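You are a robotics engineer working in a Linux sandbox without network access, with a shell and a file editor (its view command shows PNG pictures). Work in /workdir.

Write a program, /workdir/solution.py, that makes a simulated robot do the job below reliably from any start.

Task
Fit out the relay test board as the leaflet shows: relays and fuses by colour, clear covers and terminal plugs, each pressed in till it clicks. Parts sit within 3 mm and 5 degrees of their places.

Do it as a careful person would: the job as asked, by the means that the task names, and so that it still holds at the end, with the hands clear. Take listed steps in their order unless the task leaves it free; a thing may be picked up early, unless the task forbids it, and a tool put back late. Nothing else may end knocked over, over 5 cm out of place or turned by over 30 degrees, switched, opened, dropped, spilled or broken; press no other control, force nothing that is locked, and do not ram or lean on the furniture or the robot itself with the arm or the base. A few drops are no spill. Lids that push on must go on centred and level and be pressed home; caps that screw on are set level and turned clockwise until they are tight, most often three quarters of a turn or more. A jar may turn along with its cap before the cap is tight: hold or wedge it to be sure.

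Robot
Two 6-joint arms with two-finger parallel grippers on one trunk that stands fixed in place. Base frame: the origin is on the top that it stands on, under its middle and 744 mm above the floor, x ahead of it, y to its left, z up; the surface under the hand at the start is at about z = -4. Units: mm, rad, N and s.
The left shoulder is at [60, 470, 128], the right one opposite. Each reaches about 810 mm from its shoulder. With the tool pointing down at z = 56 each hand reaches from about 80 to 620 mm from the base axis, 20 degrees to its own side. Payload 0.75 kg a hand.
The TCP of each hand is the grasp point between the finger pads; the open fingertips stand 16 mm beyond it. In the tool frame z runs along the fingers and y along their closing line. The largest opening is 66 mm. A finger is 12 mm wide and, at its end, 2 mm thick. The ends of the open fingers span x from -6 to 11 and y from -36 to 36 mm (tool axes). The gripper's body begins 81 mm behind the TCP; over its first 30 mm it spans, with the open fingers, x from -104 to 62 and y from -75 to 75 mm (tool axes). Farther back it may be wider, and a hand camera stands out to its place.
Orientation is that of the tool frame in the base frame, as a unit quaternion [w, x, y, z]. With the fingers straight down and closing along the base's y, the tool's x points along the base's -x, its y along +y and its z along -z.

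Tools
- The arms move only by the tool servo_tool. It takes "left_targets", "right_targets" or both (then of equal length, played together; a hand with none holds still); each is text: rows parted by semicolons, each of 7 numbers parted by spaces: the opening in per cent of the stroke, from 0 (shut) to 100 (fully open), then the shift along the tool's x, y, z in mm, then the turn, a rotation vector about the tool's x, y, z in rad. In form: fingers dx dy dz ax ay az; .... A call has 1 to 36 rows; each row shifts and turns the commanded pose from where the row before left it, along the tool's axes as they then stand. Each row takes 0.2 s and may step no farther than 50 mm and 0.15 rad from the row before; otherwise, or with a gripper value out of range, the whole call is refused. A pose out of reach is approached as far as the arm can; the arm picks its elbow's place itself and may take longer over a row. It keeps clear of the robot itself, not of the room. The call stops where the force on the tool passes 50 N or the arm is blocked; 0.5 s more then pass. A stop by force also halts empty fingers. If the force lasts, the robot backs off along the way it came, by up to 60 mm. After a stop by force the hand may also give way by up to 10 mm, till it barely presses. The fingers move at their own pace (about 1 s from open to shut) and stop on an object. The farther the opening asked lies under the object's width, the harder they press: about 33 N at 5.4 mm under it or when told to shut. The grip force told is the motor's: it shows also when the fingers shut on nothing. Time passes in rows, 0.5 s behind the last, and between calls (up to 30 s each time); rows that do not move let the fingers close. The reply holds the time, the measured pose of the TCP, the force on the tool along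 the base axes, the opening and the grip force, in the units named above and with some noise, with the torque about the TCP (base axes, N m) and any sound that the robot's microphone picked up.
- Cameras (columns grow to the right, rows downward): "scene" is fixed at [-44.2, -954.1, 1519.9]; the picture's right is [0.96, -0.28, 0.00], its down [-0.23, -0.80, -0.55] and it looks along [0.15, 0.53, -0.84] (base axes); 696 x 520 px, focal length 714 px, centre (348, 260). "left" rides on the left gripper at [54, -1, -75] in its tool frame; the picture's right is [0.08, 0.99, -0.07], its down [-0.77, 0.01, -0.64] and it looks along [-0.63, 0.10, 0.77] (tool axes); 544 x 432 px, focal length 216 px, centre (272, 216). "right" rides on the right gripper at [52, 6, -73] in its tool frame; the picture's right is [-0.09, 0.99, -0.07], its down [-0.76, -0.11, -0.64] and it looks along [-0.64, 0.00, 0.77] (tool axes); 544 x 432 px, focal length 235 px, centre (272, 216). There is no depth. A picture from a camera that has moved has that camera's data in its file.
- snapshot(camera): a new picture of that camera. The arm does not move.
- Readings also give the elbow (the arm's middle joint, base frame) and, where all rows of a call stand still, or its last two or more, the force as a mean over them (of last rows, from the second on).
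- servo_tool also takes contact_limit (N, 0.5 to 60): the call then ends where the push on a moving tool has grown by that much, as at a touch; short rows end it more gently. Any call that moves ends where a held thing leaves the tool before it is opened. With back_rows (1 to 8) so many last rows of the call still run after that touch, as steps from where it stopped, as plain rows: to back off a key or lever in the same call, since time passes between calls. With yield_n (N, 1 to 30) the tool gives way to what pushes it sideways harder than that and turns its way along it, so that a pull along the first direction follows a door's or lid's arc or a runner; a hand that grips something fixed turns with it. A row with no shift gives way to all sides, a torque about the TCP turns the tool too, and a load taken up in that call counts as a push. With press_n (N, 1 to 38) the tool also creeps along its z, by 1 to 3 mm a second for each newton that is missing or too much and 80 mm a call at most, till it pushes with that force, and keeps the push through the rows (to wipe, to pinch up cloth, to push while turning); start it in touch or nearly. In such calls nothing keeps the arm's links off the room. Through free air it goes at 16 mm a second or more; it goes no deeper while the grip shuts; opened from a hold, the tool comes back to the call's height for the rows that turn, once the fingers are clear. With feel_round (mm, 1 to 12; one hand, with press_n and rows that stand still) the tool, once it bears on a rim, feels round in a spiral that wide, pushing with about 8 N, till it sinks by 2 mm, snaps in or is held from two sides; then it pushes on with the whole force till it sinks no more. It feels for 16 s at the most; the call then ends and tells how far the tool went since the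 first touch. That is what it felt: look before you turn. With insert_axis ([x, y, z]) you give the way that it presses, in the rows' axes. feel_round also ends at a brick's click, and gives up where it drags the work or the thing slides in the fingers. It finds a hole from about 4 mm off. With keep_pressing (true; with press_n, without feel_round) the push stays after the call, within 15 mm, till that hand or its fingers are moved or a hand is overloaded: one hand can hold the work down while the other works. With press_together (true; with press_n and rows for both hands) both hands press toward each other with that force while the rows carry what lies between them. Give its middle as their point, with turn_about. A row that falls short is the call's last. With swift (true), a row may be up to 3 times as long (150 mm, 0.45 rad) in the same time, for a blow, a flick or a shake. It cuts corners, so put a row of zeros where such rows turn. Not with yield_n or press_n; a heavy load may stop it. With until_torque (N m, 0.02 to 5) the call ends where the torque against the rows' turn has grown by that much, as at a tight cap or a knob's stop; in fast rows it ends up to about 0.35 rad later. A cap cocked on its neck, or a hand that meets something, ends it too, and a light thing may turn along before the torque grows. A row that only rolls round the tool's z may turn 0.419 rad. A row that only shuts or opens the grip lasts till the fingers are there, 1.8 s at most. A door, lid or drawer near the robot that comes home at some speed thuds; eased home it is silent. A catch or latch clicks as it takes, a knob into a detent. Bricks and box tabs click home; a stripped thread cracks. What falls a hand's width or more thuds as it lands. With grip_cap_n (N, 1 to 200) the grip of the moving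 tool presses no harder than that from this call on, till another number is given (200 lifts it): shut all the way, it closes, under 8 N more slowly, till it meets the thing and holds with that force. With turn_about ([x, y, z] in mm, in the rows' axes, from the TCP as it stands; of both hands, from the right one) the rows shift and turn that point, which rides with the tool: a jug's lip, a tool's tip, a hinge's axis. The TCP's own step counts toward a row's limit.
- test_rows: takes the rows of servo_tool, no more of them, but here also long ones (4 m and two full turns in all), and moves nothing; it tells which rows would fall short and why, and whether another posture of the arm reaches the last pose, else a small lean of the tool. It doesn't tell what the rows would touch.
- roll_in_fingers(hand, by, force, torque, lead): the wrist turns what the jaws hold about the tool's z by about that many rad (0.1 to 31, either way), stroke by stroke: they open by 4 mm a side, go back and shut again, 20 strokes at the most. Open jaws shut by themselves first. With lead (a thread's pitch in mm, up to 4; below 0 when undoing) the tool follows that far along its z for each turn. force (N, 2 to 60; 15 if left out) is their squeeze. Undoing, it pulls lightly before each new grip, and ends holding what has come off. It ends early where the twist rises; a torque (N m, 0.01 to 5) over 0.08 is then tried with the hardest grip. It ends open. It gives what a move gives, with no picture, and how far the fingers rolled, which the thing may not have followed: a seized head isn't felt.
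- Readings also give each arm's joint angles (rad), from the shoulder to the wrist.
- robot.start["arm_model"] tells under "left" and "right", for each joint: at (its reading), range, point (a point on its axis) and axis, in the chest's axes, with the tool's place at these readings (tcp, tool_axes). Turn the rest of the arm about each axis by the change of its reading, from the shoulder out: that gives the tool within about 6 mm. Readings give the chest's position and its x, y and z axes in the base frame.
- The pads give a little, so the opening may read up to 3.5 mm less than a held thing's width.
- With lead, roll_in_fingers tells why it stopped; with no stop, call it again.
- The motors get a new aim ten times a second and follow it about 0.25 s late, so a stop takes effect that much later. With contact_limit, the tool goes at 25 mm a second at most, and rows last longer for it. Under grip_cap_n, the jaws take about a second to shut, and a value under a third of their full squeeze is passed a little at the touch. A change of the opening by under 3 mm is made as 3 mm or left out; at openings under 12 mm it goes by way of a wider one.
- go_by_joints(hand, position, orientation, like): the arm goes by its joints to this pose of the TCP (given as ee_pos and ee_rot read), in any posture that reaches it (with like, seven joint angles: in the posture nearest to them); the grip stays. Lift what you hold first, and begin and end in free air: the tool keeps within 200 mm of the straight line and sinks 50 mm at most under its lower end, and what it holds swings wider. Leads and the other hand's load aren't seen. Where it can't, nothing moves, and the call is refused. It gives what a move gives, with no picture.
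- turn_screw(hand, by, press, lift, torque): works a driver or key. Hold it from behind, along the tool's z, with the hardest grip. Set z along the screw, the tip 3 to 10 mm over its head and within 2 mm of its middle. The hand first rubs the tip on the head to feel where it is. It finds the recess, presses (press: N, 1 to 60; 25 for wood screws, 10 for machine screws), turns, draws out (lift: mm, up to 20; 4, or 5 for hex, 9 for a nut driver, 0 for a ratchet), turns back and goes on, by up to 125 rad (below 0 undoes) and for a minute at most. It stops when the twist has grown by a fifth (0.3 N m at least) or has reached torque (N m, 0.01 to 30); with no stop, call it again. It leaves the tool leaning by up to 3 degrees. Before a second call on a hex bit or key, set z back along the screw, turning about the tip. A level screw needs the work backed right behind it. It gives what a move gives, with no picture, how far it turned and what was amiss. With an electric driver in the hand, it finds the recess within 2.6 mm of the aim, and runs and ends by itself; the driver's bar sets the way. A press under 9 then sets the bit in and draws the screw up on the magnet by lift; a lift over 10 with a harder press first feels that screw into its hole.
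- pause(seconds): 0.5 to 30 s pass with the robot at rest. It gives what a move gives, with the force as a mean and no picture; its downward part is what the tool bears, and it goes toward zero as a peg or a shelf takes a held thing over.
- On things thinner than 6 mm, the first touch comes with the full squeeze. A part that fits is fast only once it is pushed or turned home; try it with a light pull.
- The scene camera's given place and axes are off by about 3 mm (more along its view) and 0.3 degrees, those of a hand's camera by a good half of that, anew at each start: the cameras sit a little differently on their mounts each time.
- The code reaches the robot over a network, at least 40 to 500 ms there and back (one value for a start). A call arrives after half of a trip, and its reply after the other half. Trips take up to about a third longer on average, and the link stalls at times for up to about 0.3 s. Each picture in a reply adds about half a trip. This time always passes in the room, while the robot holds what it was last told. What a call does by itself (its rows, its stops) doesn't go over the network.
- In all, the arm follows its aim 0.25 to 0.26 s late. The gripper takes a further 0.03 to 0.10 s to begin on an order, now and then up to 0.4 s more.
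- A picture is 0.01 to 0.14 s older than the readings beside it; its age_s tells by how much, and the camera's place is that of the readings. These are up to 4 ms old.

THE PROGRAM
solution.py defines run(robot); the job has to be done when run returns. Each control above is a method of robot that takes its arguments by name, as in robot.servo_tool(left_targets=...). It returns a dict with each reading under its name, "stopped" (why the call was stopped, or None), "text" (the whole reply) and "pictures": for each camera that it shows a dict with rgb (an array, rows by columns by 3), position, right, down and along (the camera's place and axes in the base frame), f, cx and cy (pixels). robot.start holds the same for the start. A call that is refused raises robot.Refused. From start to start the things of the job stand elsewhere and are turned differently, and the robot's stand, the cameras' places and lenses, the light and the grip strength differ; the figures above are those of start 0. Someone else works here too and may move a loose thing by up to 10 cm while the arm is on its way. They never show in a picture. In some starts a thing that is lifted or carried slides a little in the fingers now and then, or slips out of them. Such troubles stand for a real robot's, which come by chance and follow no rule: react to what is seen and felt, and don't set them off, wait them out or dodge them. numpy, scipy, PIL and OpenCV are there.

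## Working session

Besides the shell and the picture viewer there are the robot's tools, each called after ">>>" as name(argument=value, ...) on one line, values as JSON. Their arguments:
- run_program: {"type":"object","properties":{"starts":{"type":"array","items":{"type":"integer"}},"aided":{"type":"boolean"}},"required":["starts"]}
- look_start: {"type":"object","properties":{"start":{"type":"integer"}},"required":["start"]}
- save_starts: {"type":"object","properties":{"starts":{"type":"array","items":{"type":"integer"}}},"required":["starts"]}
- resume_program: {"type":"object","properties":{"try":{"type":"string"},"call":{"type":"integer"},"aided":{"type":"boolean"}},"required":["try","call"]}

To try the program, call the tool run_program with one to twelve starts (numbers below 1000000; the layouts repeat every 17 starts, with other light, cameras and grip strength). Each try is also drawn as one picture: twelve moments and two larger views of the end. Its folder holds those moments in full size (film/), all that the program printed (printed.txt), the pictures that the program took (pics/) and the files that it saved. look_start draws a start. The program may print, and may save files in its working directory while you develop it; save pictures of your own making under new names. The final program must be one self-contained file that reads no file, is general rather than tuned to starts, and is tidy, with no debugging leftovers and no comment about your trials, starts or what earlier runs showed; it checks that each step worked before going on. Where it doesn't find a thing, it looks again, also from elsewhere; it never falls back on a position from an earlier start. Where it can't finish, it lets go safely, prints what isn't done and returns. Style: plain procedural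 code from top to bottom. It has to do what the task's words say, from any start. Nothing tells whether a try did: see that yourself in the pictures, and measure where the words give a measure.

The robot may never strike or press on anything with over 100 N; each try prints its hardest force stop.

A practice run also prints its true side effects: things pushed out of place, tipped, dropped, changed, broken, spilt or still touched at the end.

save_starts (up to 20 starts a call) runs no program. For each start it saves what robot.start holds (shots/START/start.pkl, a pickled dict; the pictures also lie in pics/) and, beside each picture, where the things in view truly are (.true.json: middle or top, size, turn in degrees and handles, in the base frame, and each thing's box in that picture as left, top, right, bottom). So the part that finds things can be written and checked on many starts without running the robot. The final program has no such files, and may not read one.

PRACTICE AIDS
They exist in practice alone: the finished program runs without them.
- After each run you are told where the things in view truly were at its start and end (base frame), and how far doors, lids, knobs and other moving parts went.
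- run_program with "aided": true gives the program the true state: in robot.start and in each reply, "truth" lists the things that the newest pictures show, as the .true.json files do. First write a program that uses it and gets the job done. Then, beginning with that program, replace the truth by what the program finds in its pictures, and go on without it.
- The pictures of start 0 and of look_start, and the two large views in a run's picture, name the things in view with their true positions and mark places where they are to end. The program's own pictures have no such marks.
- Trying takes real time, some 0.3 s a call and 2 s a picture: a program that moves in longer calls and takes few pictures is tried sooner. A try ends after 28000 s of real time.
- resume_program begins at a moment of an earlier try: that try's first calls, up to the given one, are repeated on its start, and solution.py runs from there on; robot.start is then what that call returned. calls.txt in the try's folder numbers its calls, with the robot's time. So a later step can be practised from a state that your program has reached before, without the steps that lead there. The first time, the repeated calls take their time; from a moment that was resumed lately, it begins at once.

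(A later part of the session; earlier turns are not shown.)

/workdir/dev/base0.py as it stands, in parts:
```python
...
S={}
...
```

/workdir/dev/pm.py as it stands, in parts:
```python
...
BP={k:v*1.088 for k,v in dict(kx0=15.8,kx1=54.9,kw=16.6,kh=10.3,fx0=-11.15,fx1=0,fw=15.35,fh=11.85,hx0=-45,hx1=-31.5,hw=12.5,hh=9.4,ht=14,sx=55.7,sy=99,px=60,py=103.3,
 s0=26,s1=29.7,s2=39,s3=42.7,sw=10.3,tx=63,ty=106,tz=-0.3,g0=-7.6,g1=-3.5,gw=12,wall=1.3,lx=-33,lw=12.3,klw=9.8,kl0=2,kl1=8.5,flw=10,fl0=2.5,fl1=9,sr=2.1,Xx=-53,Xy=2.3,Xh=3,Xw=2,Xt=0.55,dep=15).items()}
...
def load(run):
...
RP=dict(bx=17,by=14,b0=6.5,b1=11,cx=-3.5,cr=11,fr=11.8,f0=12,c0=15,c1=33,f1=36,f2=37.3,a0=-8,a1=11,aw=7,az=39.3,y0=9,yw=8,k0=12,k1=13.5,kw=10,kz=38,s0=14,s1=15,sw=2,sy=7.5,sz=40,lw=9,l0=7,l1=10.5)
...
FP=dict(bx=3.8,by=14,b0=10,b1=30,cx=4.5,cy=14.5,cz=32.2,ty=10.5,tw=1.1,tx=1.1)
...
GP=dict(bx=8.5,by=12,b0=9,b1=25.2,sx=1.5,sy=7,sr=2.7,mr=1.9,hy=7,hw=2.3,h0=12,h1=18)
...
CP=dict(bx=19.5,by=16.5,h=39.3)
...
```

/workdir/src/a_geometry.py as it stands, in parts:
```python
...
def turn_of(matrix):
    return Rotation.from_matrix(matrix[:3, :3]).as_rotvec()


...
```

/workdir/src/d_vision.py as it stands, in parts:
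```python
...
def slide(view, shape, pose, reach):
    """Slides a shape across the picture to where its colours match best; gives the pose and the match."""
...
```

View /workdir/tmp/relay.png

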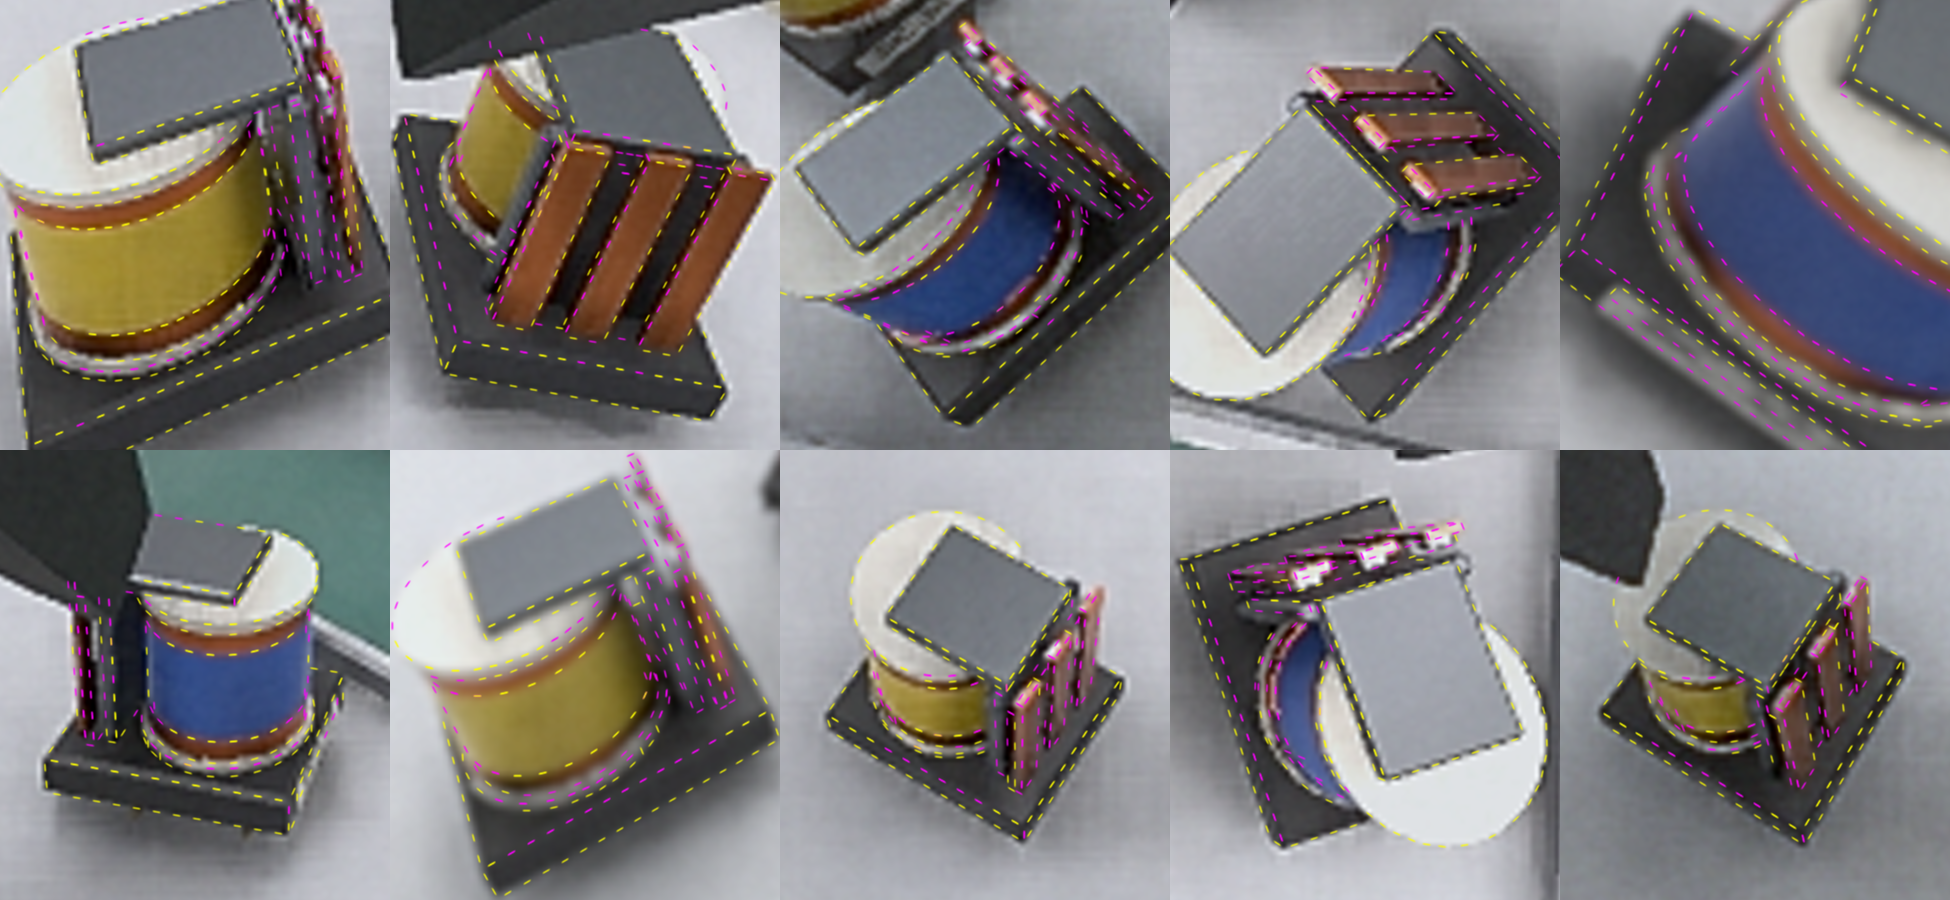

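```bash
cd /workdir && cat >> dev/pm.py <<'E'
BP.update({'kx0': 17.48, 'kx1': 59.75, 'kw': 18.16, 'kh': 11.15, 'fx0': -11.76, 'fx1': 0.35, 'fw': 16.61, 'fh': 13.47, 'hx0': -48.45, 'hx1': -33.12, 'hw': 13.51, 'hh': 10.76, 'ht': 16.26, 'sx': 60.11, 'sy': 107.43, 'px': 65.14, 'py': 112.53, 's0': 26.71, 's1': 30.74, 's2': 42.76, 's3': 46.82, 'sw': 11.26, 'tx': 69.41, 'ty': 116.73, 'tz': -3.64, 'g0': -7.85, 'g1': -3.34, 'gw': 13.31, 'wall': 0.98, 'lx': -35.58, 'lw': 13.43, 'klw': 10.31, 'kl0': 1.56, 'kl1': 8.72, 'flw': 10.31, 'fl0': 2.65, 'fl1': 9.94, 'sr': 2.52, 'Xx': -57.96, 'Xy': 2.86, 'Xh': 3.4, 'Xw': 2.49, 'Xt': 0.92, 'dep': 16.11})
RP.update({'bx': 17.04, 'by': 14.0, 'b0': 6.5, 'b1': 12.29, 'cx': -3.92, 'cr': 11.03, 'fr': 12.12, 'f0': 13.64, 'c0': 17.3, 'c1': 31.49, 'f1': 35.46, 'f2': 37.03, 'a0': -7.6, 'a1': 10.52, 'aw': 7.87, 'az': 39.2, 'y0': 9.15, 'yw': 8.64, 'k0': 11.83, 'k1': 13.0, 'kw': 9.94, 'kz': 36.67, 's0': 13.16, 's1': 14.06, 'sw': 2.05, 'sy': 7.74, 'sz': 39.83, 'lw': 10.36, 'l0': 8.62, 'l1': 11.02})
FP.update({'bx': 3.59, 'by': 14.32, 'b0': 11.32, 'b1': 30.26, 'cx': 4.42, 'cy': 14.5, 'cz': 32.2, 'ty': 11.4, 'tw': 1.36, 'tx': 0.96})
GP.update({'bx': 8.29, 'by': 12.0, 'b0': 8.47, 'b1': 25.2, 'sx': 1.28, 'sy': 7.73, 'sr': 2.89, 'mr': 1.85, 'hy': 7.9, 'hw': 2.59, 'h0': 12.2, 'h1': 18.55})
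E
cat > tmp/a.py <<'E'
exec(open('dev/pm.py').read())
import json
P=[];S=[]
for i in range(17):
    th=json.load(open(f'shots/{i}/pics/000_left.true.json'))['things']
    pts=[(t['name'].split()[-1],t['yaw'],np.array(t['centre'][:2])) for t in th if t['name'].split()[-1] in('plug','fuse')]
    ys=[p[1] for p in pts];y=max(set(ys),key=ys.count);num=den=0
    for a in pts:
        for b in pts:
            if a[0]==b[0] and a[1]==y==b[1]:
                d=np.linalg.norm(a[2]-b[2]);n=round(d/54.4);num+=d*n;den+=n*n
    P.append(num/den);S.append(np.concatenate([next(t['size'] for t in th if t['name'].endswith(k)) for k in('relay','cover','fuse','plug')]))
P=np.array(P)/54;S=np.array(S);print(P)
print(((S-0.5)/P[:,None]).max(0));print(((S+0.5)/P[:,None]).min(0));print((S/P[:,None]).mean(0))
O=pickle.load(open('tmp/obs_board.pkl','rb'))
for cam,rd,vp,pose,q,info,P0 in O:
    if q>0.4: print(cam[0],np.array(rd[cam+'_joint angles'])[kin.J],pose[:3,3].round(1),np.degrees(turn_of(pose)))
E
python3 tmp/a.py | sed 's/  */ /g'
```

```text
[0.93 0.98 0.92 0.92 1. 1.01 1. 0.98 1.06 1.08 0.94 1.08 0.94 0.93 1.01 1.01 0.98]
[28.04 33.87 39.53 32.65 38.51 39.08 29.06 8.99 32.07 24.04 16.88 25.06]
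[28.13 34.05 39.54 32.64 38.84 38.98 29.07 9.04 32.07 24.09 17.07 25. ]
[27.94 33.89 39.67 32.65 38.72 38.91 28.95 8.92 32.05 24.01 17.05 24.96]
l [1.02 0.81 0.7 0.46 1.91 1.12] [270.6 3.4 14.2] [ 2.22 -1.59 3.2 ]
l [1.1 0.68 1.09 0.46 1.63 1.06] [268.7 -2.4 15.3] [ 1.94 -1.09 2.57]
l [1.19 0.56 1.15 0.01 1.43 1.18] [271.5 2.2 16.4] [ 2.93 -1.69 3.82]
l [1.19 0.56 1.23 0. 1.32 1.18] [270.6 0.4 16.4] [ 2.99 -1.7 3.6 ]
l [ 1.11 0.56 1.36 -0. 1.23 1.12] [267.4 -0.4 13.9] [ 2.94 -1.28 3.29]
l [ 1.23 0.49 1.48 -0. 1.19 1.22] [268.1 -3.7 15.2] [ 2.74 -1.65 3.14]
l [ 1.26 0.45 1.25 -0.01 1.45 1.26] [270.6 0.4 18.3] [ 2.69 -1.85 4.11]
l [ 1.26 0.44 1.33 -0.01 1.37 -0.31] [270.9 0.7 18.2] [ 2.59 -1.85 3.93]
l [ 1.17 0.19 1.88 0.18 0.77 -0.52] [262.2 -3.1 11.8] [ 2.48 -1.48 2.81]
l [ 1.23 0.34 1.6 -0.01 1.2 0.44] [266.1 -2. 16. ] [ 2.69 -1.6 3.53]
l [1.02 0.51 1.4 0.36 1.48 0.94] [262.4 -2.6 14.7] [ 2.12 -0.9 2.63]
l [1.11 0.46 1.51 0.39 1.41 1. ] [262.6 -6.4 15.4] [ 1.94 -0.87 2.45]
l [ 1.53 0.31 1.75 -0.59 1.12 1.8 ] [271.1 -8.4 23.4] [ 2.14 -3.11 4.84]
l [ 1.3 0.29 1.58 -0.01 1.27 1.3 ] [268.2 -3.8 17.5] [ 2.61 -1.96 3.67]
r [ 1.17 0.56 1.08 -0. 1.5 1.17] [259.4 -1.5 15.4] [ 1.17 -0.12 8.04]
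r [ 1.17 0.58 1.13 -0.01 1.43 -0.4 ] [259.3 -4.1 15.1] [ 0.92 -0.11 7.95]
r [ 1.07 0.33 1.73 0.22 0.81 -0.63] [261.2 -5.6 17.1] [ 0.85 -0.83 7.52]
r [ 1.13 0.47 1.42 -0. 1.25 -1.48] [260. -4.9 16.3] [ 0.82 -0.21 7.8 ]
r [ 1.13 0.47 1.42 -0. 1.24 0.34] [258.7 -3.6 16.5] [ 1.15 -0.08 7.84]
r [0.95 0.69 1.13 0.35 1.58 0.91] [261.2 -2.4 17.1] [ 1.85 -0.54 7.37]
l [ 1.27 0.44 1.26 -0.01 1.45 1.27] [273.8 0.3 19.6] [ 2.79 -1.97 3.88]
l [ 1.27 0.44 1.35 -0.01 1.37 -0.3 ] [270.9 -2.5 19.1] [ 2.7 -2.07 3.66]
l [ 1.24 0.33 1.61 -0.01 1.2 0.45] [268.1 -4.1 16.9] [ 2.87 -1.74 3.32]
l [1.03 0.5 1.41 0.36 1.47 0.94] [265.4 -2.7 14.1] [ 2.21 -0.92 2.38]
l [1.13 0.45 1.53 0.39 1.39 1. ] [265.2 -6.5 15. ] [ 1.97 -1.03 2.18]
l [ 1.31 0.28 1.59 -0.01 1.27 1.31] [270.6 -3.8 18.3] [ 2.71 -1.9 3.38]
r [ 1.17 0.56 1.08 -0. 1.5 1.16] [261.3 -1.1 16.8] [ 1.34 -0.13 8.11]
r [ 1.17 0.58 1.13 -0.01 1.43 -0.39] [259.4 -1.9 16.9] [ 1.06 -0.13 8.03]
r [ 1.06 0.33 1.73 0.22 0.81 -0.64] [261. -4.3 19. ] [ 1.1 -0.75 7.59]
r [ 1.13 0.47 1.43 -0.01 1.24 -1.48] [258.8 -3.6 17.6] [ 0.92 -0.22 7.9 ]
r [ 1.14 0.47 1.42 -0.01 1.24 0.35] [259.7 -2.1 18. ] [ 1.3 -0.06 7.93]
r [0.96 0.68 1.14 0.34 1.58 0.9 ] [263.4 -2.1 17.6] [ 2.04 -0.61 7.42]
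```

```bash
cd /workdir && ls -la . src dev tmp runs && cat src/a_geometry.py src/b_shapes.py
```

```text
.:
total 48
drwxr-xr-x  9 agent agent 4096 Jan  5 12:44 .
drwxr-xr-x 22 root  root  4096 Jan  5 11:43 ..
drwxr-xr-x  2 agent agent 4096 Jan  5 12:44 dev
drwxr-xr-x  2 agent agent 4096 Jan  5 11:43 pics
drwxr-xr-x  7 agent agent 4096 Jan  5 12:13 runs
drwxr-xr-x 22 agent agent 4096 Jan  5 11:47 shots
-rw-r--r--  1 agent agent 4401 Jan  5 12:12 solution.py
drwxr-xr-x  2 agent agent 4096 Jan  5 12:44 src
drwxr-xr-x  3 agent agent 4096 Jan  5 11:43 start0
drwxr-xr-x  4 agent agent 4096 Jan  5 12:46 tmp

dev:
total 40
drwxr-xr-x 2 agent agent 4096 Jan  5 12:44 .
drwxr-xr-x 9 agent agent 4096 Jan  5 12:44 ..
-rw-r--r-- 1 agent agent 3930 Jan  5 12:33 ann_board.py
-rw-r--r-- 1 agent agent 2202 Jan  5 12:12 base0.py
-rw-r--r-- 1 agent agent  445 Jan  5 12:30 dump.py
-rw-r--r-- 1 agent agent 1085 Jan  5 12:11 kin.py
-rw-r--r-- 1 agent agent  805 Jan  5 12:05 mont.py
-rw-r--r-- 1 agent agent 8941 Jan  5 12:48 pm.py

runs:
total 28
drwxr-xr-x 7 agent agent 4096 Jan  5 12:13 .
drwxr-xr-x 9 agent agent 4096 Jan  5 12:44 ..
drwxr-xr-x 3 agent agent 4096 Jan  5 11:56 002_start6
drwxr-xr-x 4 agent agent 4096 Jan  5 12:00 003_start0
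drwxr-xr-x 4 agent agent 4096 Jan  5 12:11 004_start0
drwxr-xr-x 4 agent agent 4096 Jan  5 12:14 005_start17
drwxr-xr-x 4 agent agent 4096 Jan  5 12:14 005_start34

src:
total 32
drwxr-xr-x 2 agent agent  4096 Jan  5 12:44 .
drwxr-xr-x 9 agent agent  4096 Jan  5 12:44 ..
-rw-r--r-- 1 agent agent  1707 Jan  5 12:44 a_geometry.py
-rw-r--r-- 1 agent agent  2438 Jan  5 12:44 b_shapes.py
-rw-r--r-- 1 agent agent 13297 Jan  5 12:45 d_vision.py

tmp:
total 23916
drwxr-xr-x 4 agent agent    4096 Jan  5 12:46 .
drwxr-xr-x 9 agent agent    4096 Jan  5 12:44 ..
-rw-r--r-- 1 agent agent 1767059 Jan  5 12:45 a.png
-rw-r--r-- 1 agent agent     972 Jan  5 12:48 a.py
-rw-r--r-- 1 agent agent 2626014 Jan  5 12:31 b.png
-rw-r--r-- 1 agent agent 3364347 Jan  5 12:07 c.png
-rw-r--r-- 1 agent agent  589203 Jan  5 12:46 cover.png
-rw-r--r-- 1 agent agent    2487 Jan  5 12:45 fitdims.py
-rw-r--r-- 1 agent agent 1580398 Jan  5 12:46 fuse.png
-rw-r--r-- 1 agent agent  168035 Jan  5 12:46 obs_board.pkl
-rw-r--r-- 1 agent agent   11310 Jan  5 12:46 obs_cover.pkl
-rw-r--r-- 1 agent agent   81906 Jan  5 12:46 obs_fuse.pkl
-rw-r--r-- 1 agent agent   77485 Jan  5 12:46 obs_plug.pkl
-rw-r--r-- 1 agent agent   61563 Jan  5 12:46 obs_relay.pkl
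-rw-r--r-- 1 agent agent 1649834 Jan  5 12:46 plug.png
-rw-r--r-- 1 agent agent 2044633 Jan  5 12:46 relay.png
-rw-r--r-- 1 agent agent 3426768 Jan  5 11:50 sc0.png
-rw-r--r-- 1 agent agent 3555161 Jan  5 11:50 sc1.png
-rw-r--r-- 1 agent agent 3430588 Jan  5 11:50 sc2.png
-rw-r--r-- 1 agent agent     618 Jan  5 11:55 tab.py
drwxr-xr-x 2 agent agent    4096 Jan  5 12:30 v
drwxr-xr-x 2 agent agent    4096 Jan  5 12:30 w
"""Fits out the relay test board: relays, covers, fuses and terminal plugs."""
import cv2
import numpy as np
from scipy.optimize import least_squares
from scipy.spatial import ConvexHull
from scipy.spatial.transform import Rotation


# ---------------------------------------------------------------- poses (4 x 4, mm)

def unit(v):
    return v / np.maximum(np.linalg.norm(v, axis=-1, keepdims=True), 1e-9)


def rotation(vector):
    return cv2.Rodrigues(np.asarray(vector, float))[0]


def turn_of(matrix):
    return Rotation.from_matrix(matrix[:3, :3]).as_rotvec()


def frame(place=(0, 0, 0), axes=None):
    pose = np.eye(4)
    pose[:3, 3] = place
    if axes is not None:
        pose[:3, :3] = axes[:3, :3]
    return pose


def about(axis, degrees):
    return frame(axes=rotation(np.eye(3)["xyz".index(axis)] * np.radians(degrees)))


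def inverse(pose):
    return frame(-pose[:3, :3].T @ pose[:3, 3], pose[:3, :3].T)


def carry(pose, points):
    return np.asarray(points, float) @ pose[:3, :3].T + pose[:3, 3]


def nudged(pose, step):
    """The pose shifted by step[:3] and turned about its own origin by step[3:]."""
    return frame(pose[:3, 3] + step[:3], rotation(step[3:]) @ pose[:3, :3])


def gap(pose, goal):
    """The step that nudges pose into goal."""
    return np.r_[goal[:3, 3] - pose[:3, 3], turn_of(goal[:3, :3] @ pose[:3, :3].T)]


def heading(pose):
    return np.degrees(np.arctan2(pose[1, 0], pose[0, 0]))


def wrapped(degrees, period=360):
    return (degrees + period / 2) % period - period / 2


def spread(shift, degrees):
    """Standard deviations of a pose: three in mm, three in rad."""
    return np.r_[np.ones(3) * shift, np.radians(np.ones(3) * degrees)]


# ---------------------------------------------------------------- shapes
# A shape is a list of convex faces (corners, paint). Its x points to the board's back,
# its y to the left and its z up. All shapes share one size factor, which is measured.

PAINT = {
    "black": (0.2, 0.2, 0.21), "slot": (0.07, 0.07, 0.07), "iron": (0.45, 0.46, 0.5),
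    "metal": (0.8, 0.8, 0.82), "white": (1.0, 1.0, 0.97), "cream": (1.05, 1.02, 0.92),
    "copper": (0.58, 0.28, 0.13), "blue": (0.12, 0.25, 0.68), "yellow": (0.68, 0.53, 0.1),
    "red": (0.75, 0.16, 0.13), "green": (0.26, 0.62, 0.3), "laminate": (0.14, 0.48, 0.28),
    "clear": (0.8, 0.72, 0.5), "finger": (0.15, 0.15, 0.15)}
PAINTS = list(PAINT)


def prism(outline, z0, z1, paint, top=None):
    """An upright prism over an anticlockwise outline."""
    low, high = [np.c_[outline, np.full(len(outline), z)] for z in (z0, z1)]
    sides = [(np.array([low[i - 1], low[i], high[i], high[i - 1]]), paint) for i in range(len(low))]
    return sides + [(high, top or paint), (low[::-1], paint)]


def oblong(x0, x1, half, y=0):
    return np.array([(x0, y - half), (x1, y - half), (x1, y + half), (x0, y + half)], float)


def circle(x, y, radius, corners=24):
    angle = np.arange(corners) * 2 * np.pi / corners
    return np.c_[x + radius * np.cos(angle), y + radius * np.sin(angle)]


def box(x0, x1, half, z0, z1, paint, y=0):
    return prism(oblong(x0, x1, half, y), z0, z1, paint)


def top_mark(outline, z, paint):
    return [(np.c_[outline, np.full(len(outline), z + 0.05)], paint)]


def front_mark(x, half, z0, z1, paint, y=0):
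    corners = [(y + half, z0), (y - half, z0), (y - half, z1), (y + half, z1)]
    return [(np.c_[np.full(4, x - 0.05), corners], paint)]


def mesh(faces, size=1.0):
    """The arrays that drawing and fitting need: corners, planes, colours and edges."""
    corners = np.vstack([face for face, _ in faces]) * size
    counts = np.array([len(face) for face, _ in faces])
    first = np.cumsum(counts) - counts
    normals = unit(np.cross(corners[first + 1] - corners[first], corners[first + 2] - corners[first]))
    following = np.arange(len(corners)) + 1
    following[first + counts - 1] = first
    return {"corners": corners, "first": first, "counts": counts, "normals": normals,
            "following": following, "owner": np.repeat(np.arange(len(faces)), counts),
            "paint": np.array([PAINTS.index(paint) for _, paint in faces])}
```

```bash
cd /workdir && cat src/d_vision.py
```

```text
# ---------------------------------------------------------------- pictures

FINE = 2
TONES = np.array([[1, 1, 1], [2.1, -2.1, 0], [1.2, 1.2, -2.4]], np.float32).T / 3
COLOURS = np.array(list(PAINT.values()), np.float32)


def tone(rgb):
    """Log brightness, red against green, and yellow against blue."""
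    return np.log(np.maximum(rgb, 0) + np.float32(0.06)) @ TONES


def white_of(picture):
    """The colour that the camera gives to the bright, plain things in view."""
    rgb = cv2.blur(picture["rgb"], (5, 5)).reshape(-1, 3)[::7].astype(np.float32)
    plain = rgb[rgb.min(1) > 0.62 * rgb.max(1)]
    low, high = np.percentile(plain.sum(1), [84, 96])
    return plain[(plain.sum(1) >= low) & (plain.sum(1) <= high)].mean(0)


def view_of(picture, white):
    axes = Rotation.from_matrix(np.array([picture[k] for k in ("right", "down", "along")]).T).as_matrix()
    return {"rgb": picture["rgb"].astype(np.float32) / white, "f": picture["f"],
            "centre": np.array([picture["cx"], picture["cy"]]) - 0.5,
            "pose": frame(picture["position"], axes), "fingers": []}


def pixels(view, points):
    """Where points given in the camera's frame show."""
    return view["f"] * points[..., :2] / np.maximum(points[..., 2:], 1) + view["centre"]


def project(view, points):
    return pixels(view, carry(inverse(view["pose"]), points))


def ray_to_height(view, pixel, z):
    ray = view["pose"][:3, :3] @ np.r_[(pixel - view["centre"]) / view["f"], 1]
    return view["pose"][:3, 3] + ray * (z - view["pose"][2, 3]) / min(ray[2], -1e-3)


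def sample(image, at):
    at = at.astype(np.float32)
    return cv2.remap(image, at[..., 0], at[..., 1], cv2.INTER_LINEAR, borderMode=cv2.BORDER_REPLICATE)


def in_front(polygon):
    """The part of a polygon that lies before the lens."""
    depth, kept = polygon[:, 2] - 6, []
    for i in range(len(polygon)):
        if depth[i - 1] * depth[i] < 0:
            kept.append(polygon[i - 1] + (polygon[i] - polygon[i - 1]) * depth[i - 1] / (depth[i - 1] - depth[i]))
        if depth[i] >= 0:
            kept.append(polygon[i])
    return np.array(kept)


def draw(view, things, fine=FINE):
    """Which face of the (mesh, pose) pairs shows at each pixel, with the faces' planes, paints and normals."""
    height, width = np.array(view["rgb"].shape[:2]) * fine
    shown = np.full((height, width), -1, np.int16)
    nearness = np.zeros((height, width), np.float32)
    across = (((np.arange(width) + 0.5) / fine - 0.5 - view["centre"][0]) / view["f"]).astype(np.float32)
    down = (((np.arange(height) + 0.5) / fine - 0.5 - view["centre"][1]) / view["f"]).astype(np.float32)
    planes, base = [], 0
    for shape, pose in things:
        local = inverse(view["pose"]) @ pose
        corners, normals = carry(local, shape["corners"]), shape["normals"] @ local[:3, :3].T
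        reach = np.sum(normals * corners[shape["first"]], 1)
        planes.append((normals / np.minimum(reach, -1e-3)[:, None]).astype(np.float32))
        for face in np.flatnonzero(reach < -1e-3):
            polygon = corners[shape["first"][face]:][:shape["counts"][face]]
            if polygon[:, 2].min() < 6:
                polygon = in_front(polygon)
                if len(polygon) < 3:
                    continue
            outline = (pixels(view, polygon) + 0.5) * fine - 0.5
            x0, y0 = np.maximum(outline.min(0), 0).astype(int)
            x1, y1 = np.minimum(outline.max(0) + 2, (width, height)).astype(int)
            if x1 <= x0 or y1 <= y0:
                continue
            mask = np.zeros((y1 - y0, x1 - x0), np.uint8)
            cv2.fillConvexPoly(mask, np.round((outline - (x0, y0)) * 8).astype(np.int32), 1, shift=3)
            a, b, c = planes[-1][face]
            near = (a * across[x0:x1] + c + b * down[y0:y1, None]) * mask
            nearer = near > nearness[y0:y1, x0:x1]
            np.copyto(nearness[y0:y1, x0:x1], near, where=nearer)
            shown[y0:y1, x0:x1][nearer] = base + face
        base += len(normals)
    paints = np.concatenate([shape["paint"] for shape, _ in things] + [[-1]])
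    normals = np.vstack([shape["normals"] @ pose[:3, :3].T for shape, pose in things] + [np.zeros(3)])
    return shown, np.vstack(planes + [np.zeros(3)]), paints, normals


def shaded(paints, normals):
    return COLOURS[paints] * (0.72 + 0.36 * normals[:, 2:]).astype(np.float32)


def visible_edges(view, shape, pose, others):
    """Points along the shape's visible edges, with their outward normals in the picture and both sides' colours."""
    shown, planes, paints, normals = draw(view, [(shape, pose)] + list(others) + view["fingers"])
    local = inverse(view["pose"]) @ pose
    corners = carry(local, shape["corners"])
    start, end = pixels(view, corners), pixels(view, corners[shape["following"]])
    length = np.linalg.norm(end - start, axis=1)
    facing = np.sum((shape["normals"] @ local[:3, :3].T)[shape["owner"]] * corners, 1) < 0
    usable = facing & (np.minimum(corners[:, 2], corners[shape["following"], 2]) > 10) & (length > 1.2)
    count = np.where(usable, np.clip(np.round(length / 4), 1, 40), 0).astype(int)
    edge = np.repeat(np.arange(len(count)), count)
    part = ((np.arange(len(edge)) - (np.cumsum(count) - count)[edge] + 0.5) / count[edge])[:, None]
    points = shape["corners"][edge] * (1 - part) + shape["corners"][shape["following"][edge]] * part
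    seen = carry(local, points)
    at, outward = pixels(view, seen), unit(end - start)[edge][:, ::-1] * (-1, 1)
    keep = np.all((at > 4) & (at < np.array(view["rgb"].shape[1::-1]) - 5), 1)
    sides = []
    for offset in (-0.8, 0.8):
        spot = np.round((at + offset * outward + 0.5) * FINE - 0.5).astype(int) * keep[:, None]
        sides.append(shown[spot[:, 1], spot[:, 0]])
    inner, outer = sides
    beyond = np.sum(planes[outer] * seen, 1)
    same_paint = paints[inner] == paints[outer]
    keep &= (inner == shape["owner"][edge]) | ((paints[inner] == shape["paint"][shape["owner"][edge]])
                                              & ~same_paint & (np.sum(planes[inner] * seen, 1) < 1.04)
                                              & (np.sum(normals[inner] * normals[shape["owner"][edge]], 1) > 0.7))
    keep &= (beyond < 1.002) & ~(same_paint & (np.sum(normals[inner] * normals[outer], 1) > 0.6))
    keep &= ~(same_paint & (paints[inner] == PAINTS.index("clear")))
    colours = shaded(paints, normals)
    weight = np.minimum(length[edge] / count[edge], 4) / 4 * np.where(same_paint & (beyond > 0.998), 0.5, 1)
    return {"points": points[keep], "at": at[keep], "outward": outward[keep], "weight": weight[keep],
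            "inner": colours[inner[keep]], "outer": colours[outer[keep]], "open": outer[keep] < 0,
            "paint": paints[inner[keep]], "beside": paints[outer[keep]], "edge": edge[keep], "part": part[keep]}


def likeness(tones, colours, slack=1.0):
    miss = (tones - tone(colours)) / (np.array([0.6, 0.26, 0.3], np.float32) * slack)
    return np.exp(-0.5 * np.sum(miss * miss, -1))


def edge_candidates(view, edges, reach):
    """For each edge point, the offsets along its normal at which such an edge shows, and how clearly."""
    steps = np.arange(-2 * reach - 4, 2 * reach + 5) / 2
    line = edges["at"][:, None] + steps[:, None] * edges["outward"][:, None]
    along = edges["outward"][:, None, ::-1] * (1, -1)
    rgb = sum(sample(view["rgb"], line + along * tap) for tap in (-1.3, 0, 1.3)) / 3
    tones = tone(rgb)
    change = (rgb[:, 5:-3] - rgb[:, 3:-5]) / np.sqrt(rgb[:, 4:-4].mean(2, keepdims=True) + 0.05)
    strength = np.linalg.norm(change, axis=2)
    inner, outer = edges["inner"][:, None], edges["outer"][:, None]
    glossy = edges["beside"] == PAINTS.index("laminate")
    unknown = (edges["open"] | glossy)[:, None]
    expected = np.where(unknown[..., None], rgb[:, 8:] - inner, outer - inner)
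    agrees = np.sum(unit(change) * unit(expected), 2)
    sure = np.linalg.norm(expected, axis=2) > 0.2 * np.linalg.norm(inner, axis=2)
    match = np.where(sure, np.clip(0.4 + agrees, 0.03, 1), 0.7)
    match *= 0.1 + 0.9 * likeness(tones[:, 1:-7], inner, 1.3)
    match *= np.where(unknown, 1, 0.25 + 0.75 * likeness(tones[:, 7:-1], outer, 1.3))
    clear = edges["paint"] == PAINTS.index("clear")
    strength[clear] = np.maximum(change[clear] @ np.float32([-1.6, -0.9, 2.5]), 0)
    match[clear] = 1
    before, here, after = strength[:, :-2], strength[:, 1:-1], strength[:, 2:]
    merit = (here > before) * (here >= after) * match[:, 1:-1] * here ** 2 / (here ** 2 + 0.07 ** 2)
    merit *= np.sqrt(here / ((strength * (match > 0.2)).max(1, keepdims=True) + 1e-3)).clip(0, 1)
    offset = steps[5:-5] + 0.25 * (after - before) / np.maximum(2 * here - before - after, 1e-6)
    best = np.argsort(-merit, 1)[:, :4]
    return np.take_along_axis(offset, best, 1).clip(-reach, reach), np.take_along_axis(merit, best, 1)


def settle_edges(view, edges, offsets, merits, pose, prior, sigma, widths):
    """Moves the pose till its edges lie on the candidates; gives pose, support and information."""
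    axes = view["pose"][:3, :3]
    for width in widths:
        arms = edges["points"] @ pose[:3, :3].T
        seen = (arms + pose[:3, 3] - view["pose"][:3, 3]) @ axes
        miss = offsets - np.sum((pixels(view, seen) - edges["at"]) * edges["outward"], 1)[:, None]
        pull = merits * np.exp(-0.5 * (miss / width) ** 2)
        total = pull.sum(1)
        slope = np.c_[edges["outward"], -np.sum(edges["outward"] * seen[:, :2], 1) / seen[:, 2]]
        slope = (slope * view["f"] / seen[:, 2:]) @ axes.T
        jacobian = np.c_[slope, np.cross(arms, slope)]
        weight = edges["weight"] * total / (total + 0.2) / max(width, 0.9) ** 2
        information = jacobian.T @ (jacobian * weight[:, None])
        push = jacobian.T @ (weight * np.sum(pull * miss, 1) / (total + 1e-9)) + gap(pose, prior) / sigma ** 2
        pose = nudged(pose, np.linalg.solve(information + np.diag(sigma ** -2.0), push))
    edges["hit"] = (merits * np.exp(-0.5 * (miss / 0.9) ** 2)).max(1)
    edges["aim"] = np.sum(pull * offsets, 1) / (total + 1e-9)
    return pose, float(edges["hit"] @ edges["weight"]), information


def fit(view, shape, prior, sigma, others=(), start=None, reaches=(7, 3)):
    """Fits a shape's edges to the picture. Quality is the share of its outline that the picture bears out."""
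    pose = prior if start is None else start
    for reach in reaches:
        edges = visible_edges(view, shape, pose, others)
        if len(edges["at"]) < 12:
            return {"pose": pose, "quality": 0.0, "support": 0.0, "information": np.zeros((6, 6))}
        offsets, merits = edge_candidates(view, edges, reach)
        stride = 0.55 * reach * np.median(carry(inverse(view["pose"]) @ pose, edges["points"])[:, 2]) / view["f"]
        shifts = [(0, 0)] + ([] if reach < 5 else list(circle(0, 0, stride, 6)))
        widths = np.geomspace(max(0.33 * reach, 1.2), 0.7, 9)
        trials = [settle_edges(view, edges, offsets, merits, frame(view["pose"][:3, :2] @ shift) @ pose,
                               prior, sigma, widths) for shift in shifts]
        pose, support, information = max(trials, key=lambda t: t[1] - 0.5 * np.sum((gap(t[0], prior) / sigma) ** 2))
    return {"pose": pose, "quality": support / edges["weight"].sum(), "support": support,
            "information": information, "edges": edges}


def paint_maps(view):
    """How much each pixel looks like each paint; pixels behind the fingers are undecided."""
    if "maps" not in view:
        tones = tone(cv2.GaussianBlur(view["rgb"], (0, 0), 0.8))
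        view["maps"] = np.array([likeness(tones, 0.85 * colour, 1.2) for colour in COLOURS])
        view["hidden"] = np.zeros(tones.shape[:2], bool)
        if view["fingers"]:
            view["hidden"] = draw(view, view["fingers"], 1)[0] >= 0
        view["maps"][:, view["hidden"]] = 0.25
    return view["maps"]


def slide(view, shape, pose, reach):
    """Slides a shape across the picture to where its colours match best; gives the pose and the match."""
    maps = paint_maps(view)
    shown, _, paints, _ = draw(view, [(shape, pose)], 1)
    inside = (shown >= 0).astype(np.uint8)
    rows, columns = np.nonzero(cv2.dilate(inside, np.ones((7, 7), np.uint8)))
    if inside.sum() < 20:
        return pose, 0.0
    chosen = np.random.default_rng(0).permutation(len(rows))[:500]
    rows, columns = rows[chosen], columns[chosen]
    paint = paints[shown[rows, columns]]
    counts = np.bincount(paint[paint >= 0], minlength=len(PAINTS))
    weight = np.where(paint >= 0, 1 / np.sqrt(counts[paint] + 10), 0)
    weight = np.where(paint >= 0, weight / weight.sum(), -0.3 / max(np.sum(paint < 0), 1))
    paint = np.where(paint >= 0, paint, counts.argmax())
    best = np.zeros(2, int)
    for stride, span in ((max(int(reach / 9), 1), 9), (1, 2)):
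        shifts = best + stride * np.mgrid[-span:span + 1, -span:span + 1].reshape(2, -1).T
        scores = maps[paint, (rows + shifts[:, 1:]).clip(0, maps.shape[1] - 1),
                      (columns + shifts[:, :1]).clip(0, maps.shape[2] - 1)] @ weight
        best = shifts[scores.argmax()]
    middle = carry(pose, shape["corners"].mean(0))
    return frame(ray_to_height(view, project(view, middle) + best, middle[2]) - middle) @ pose, float(scores.max())
```

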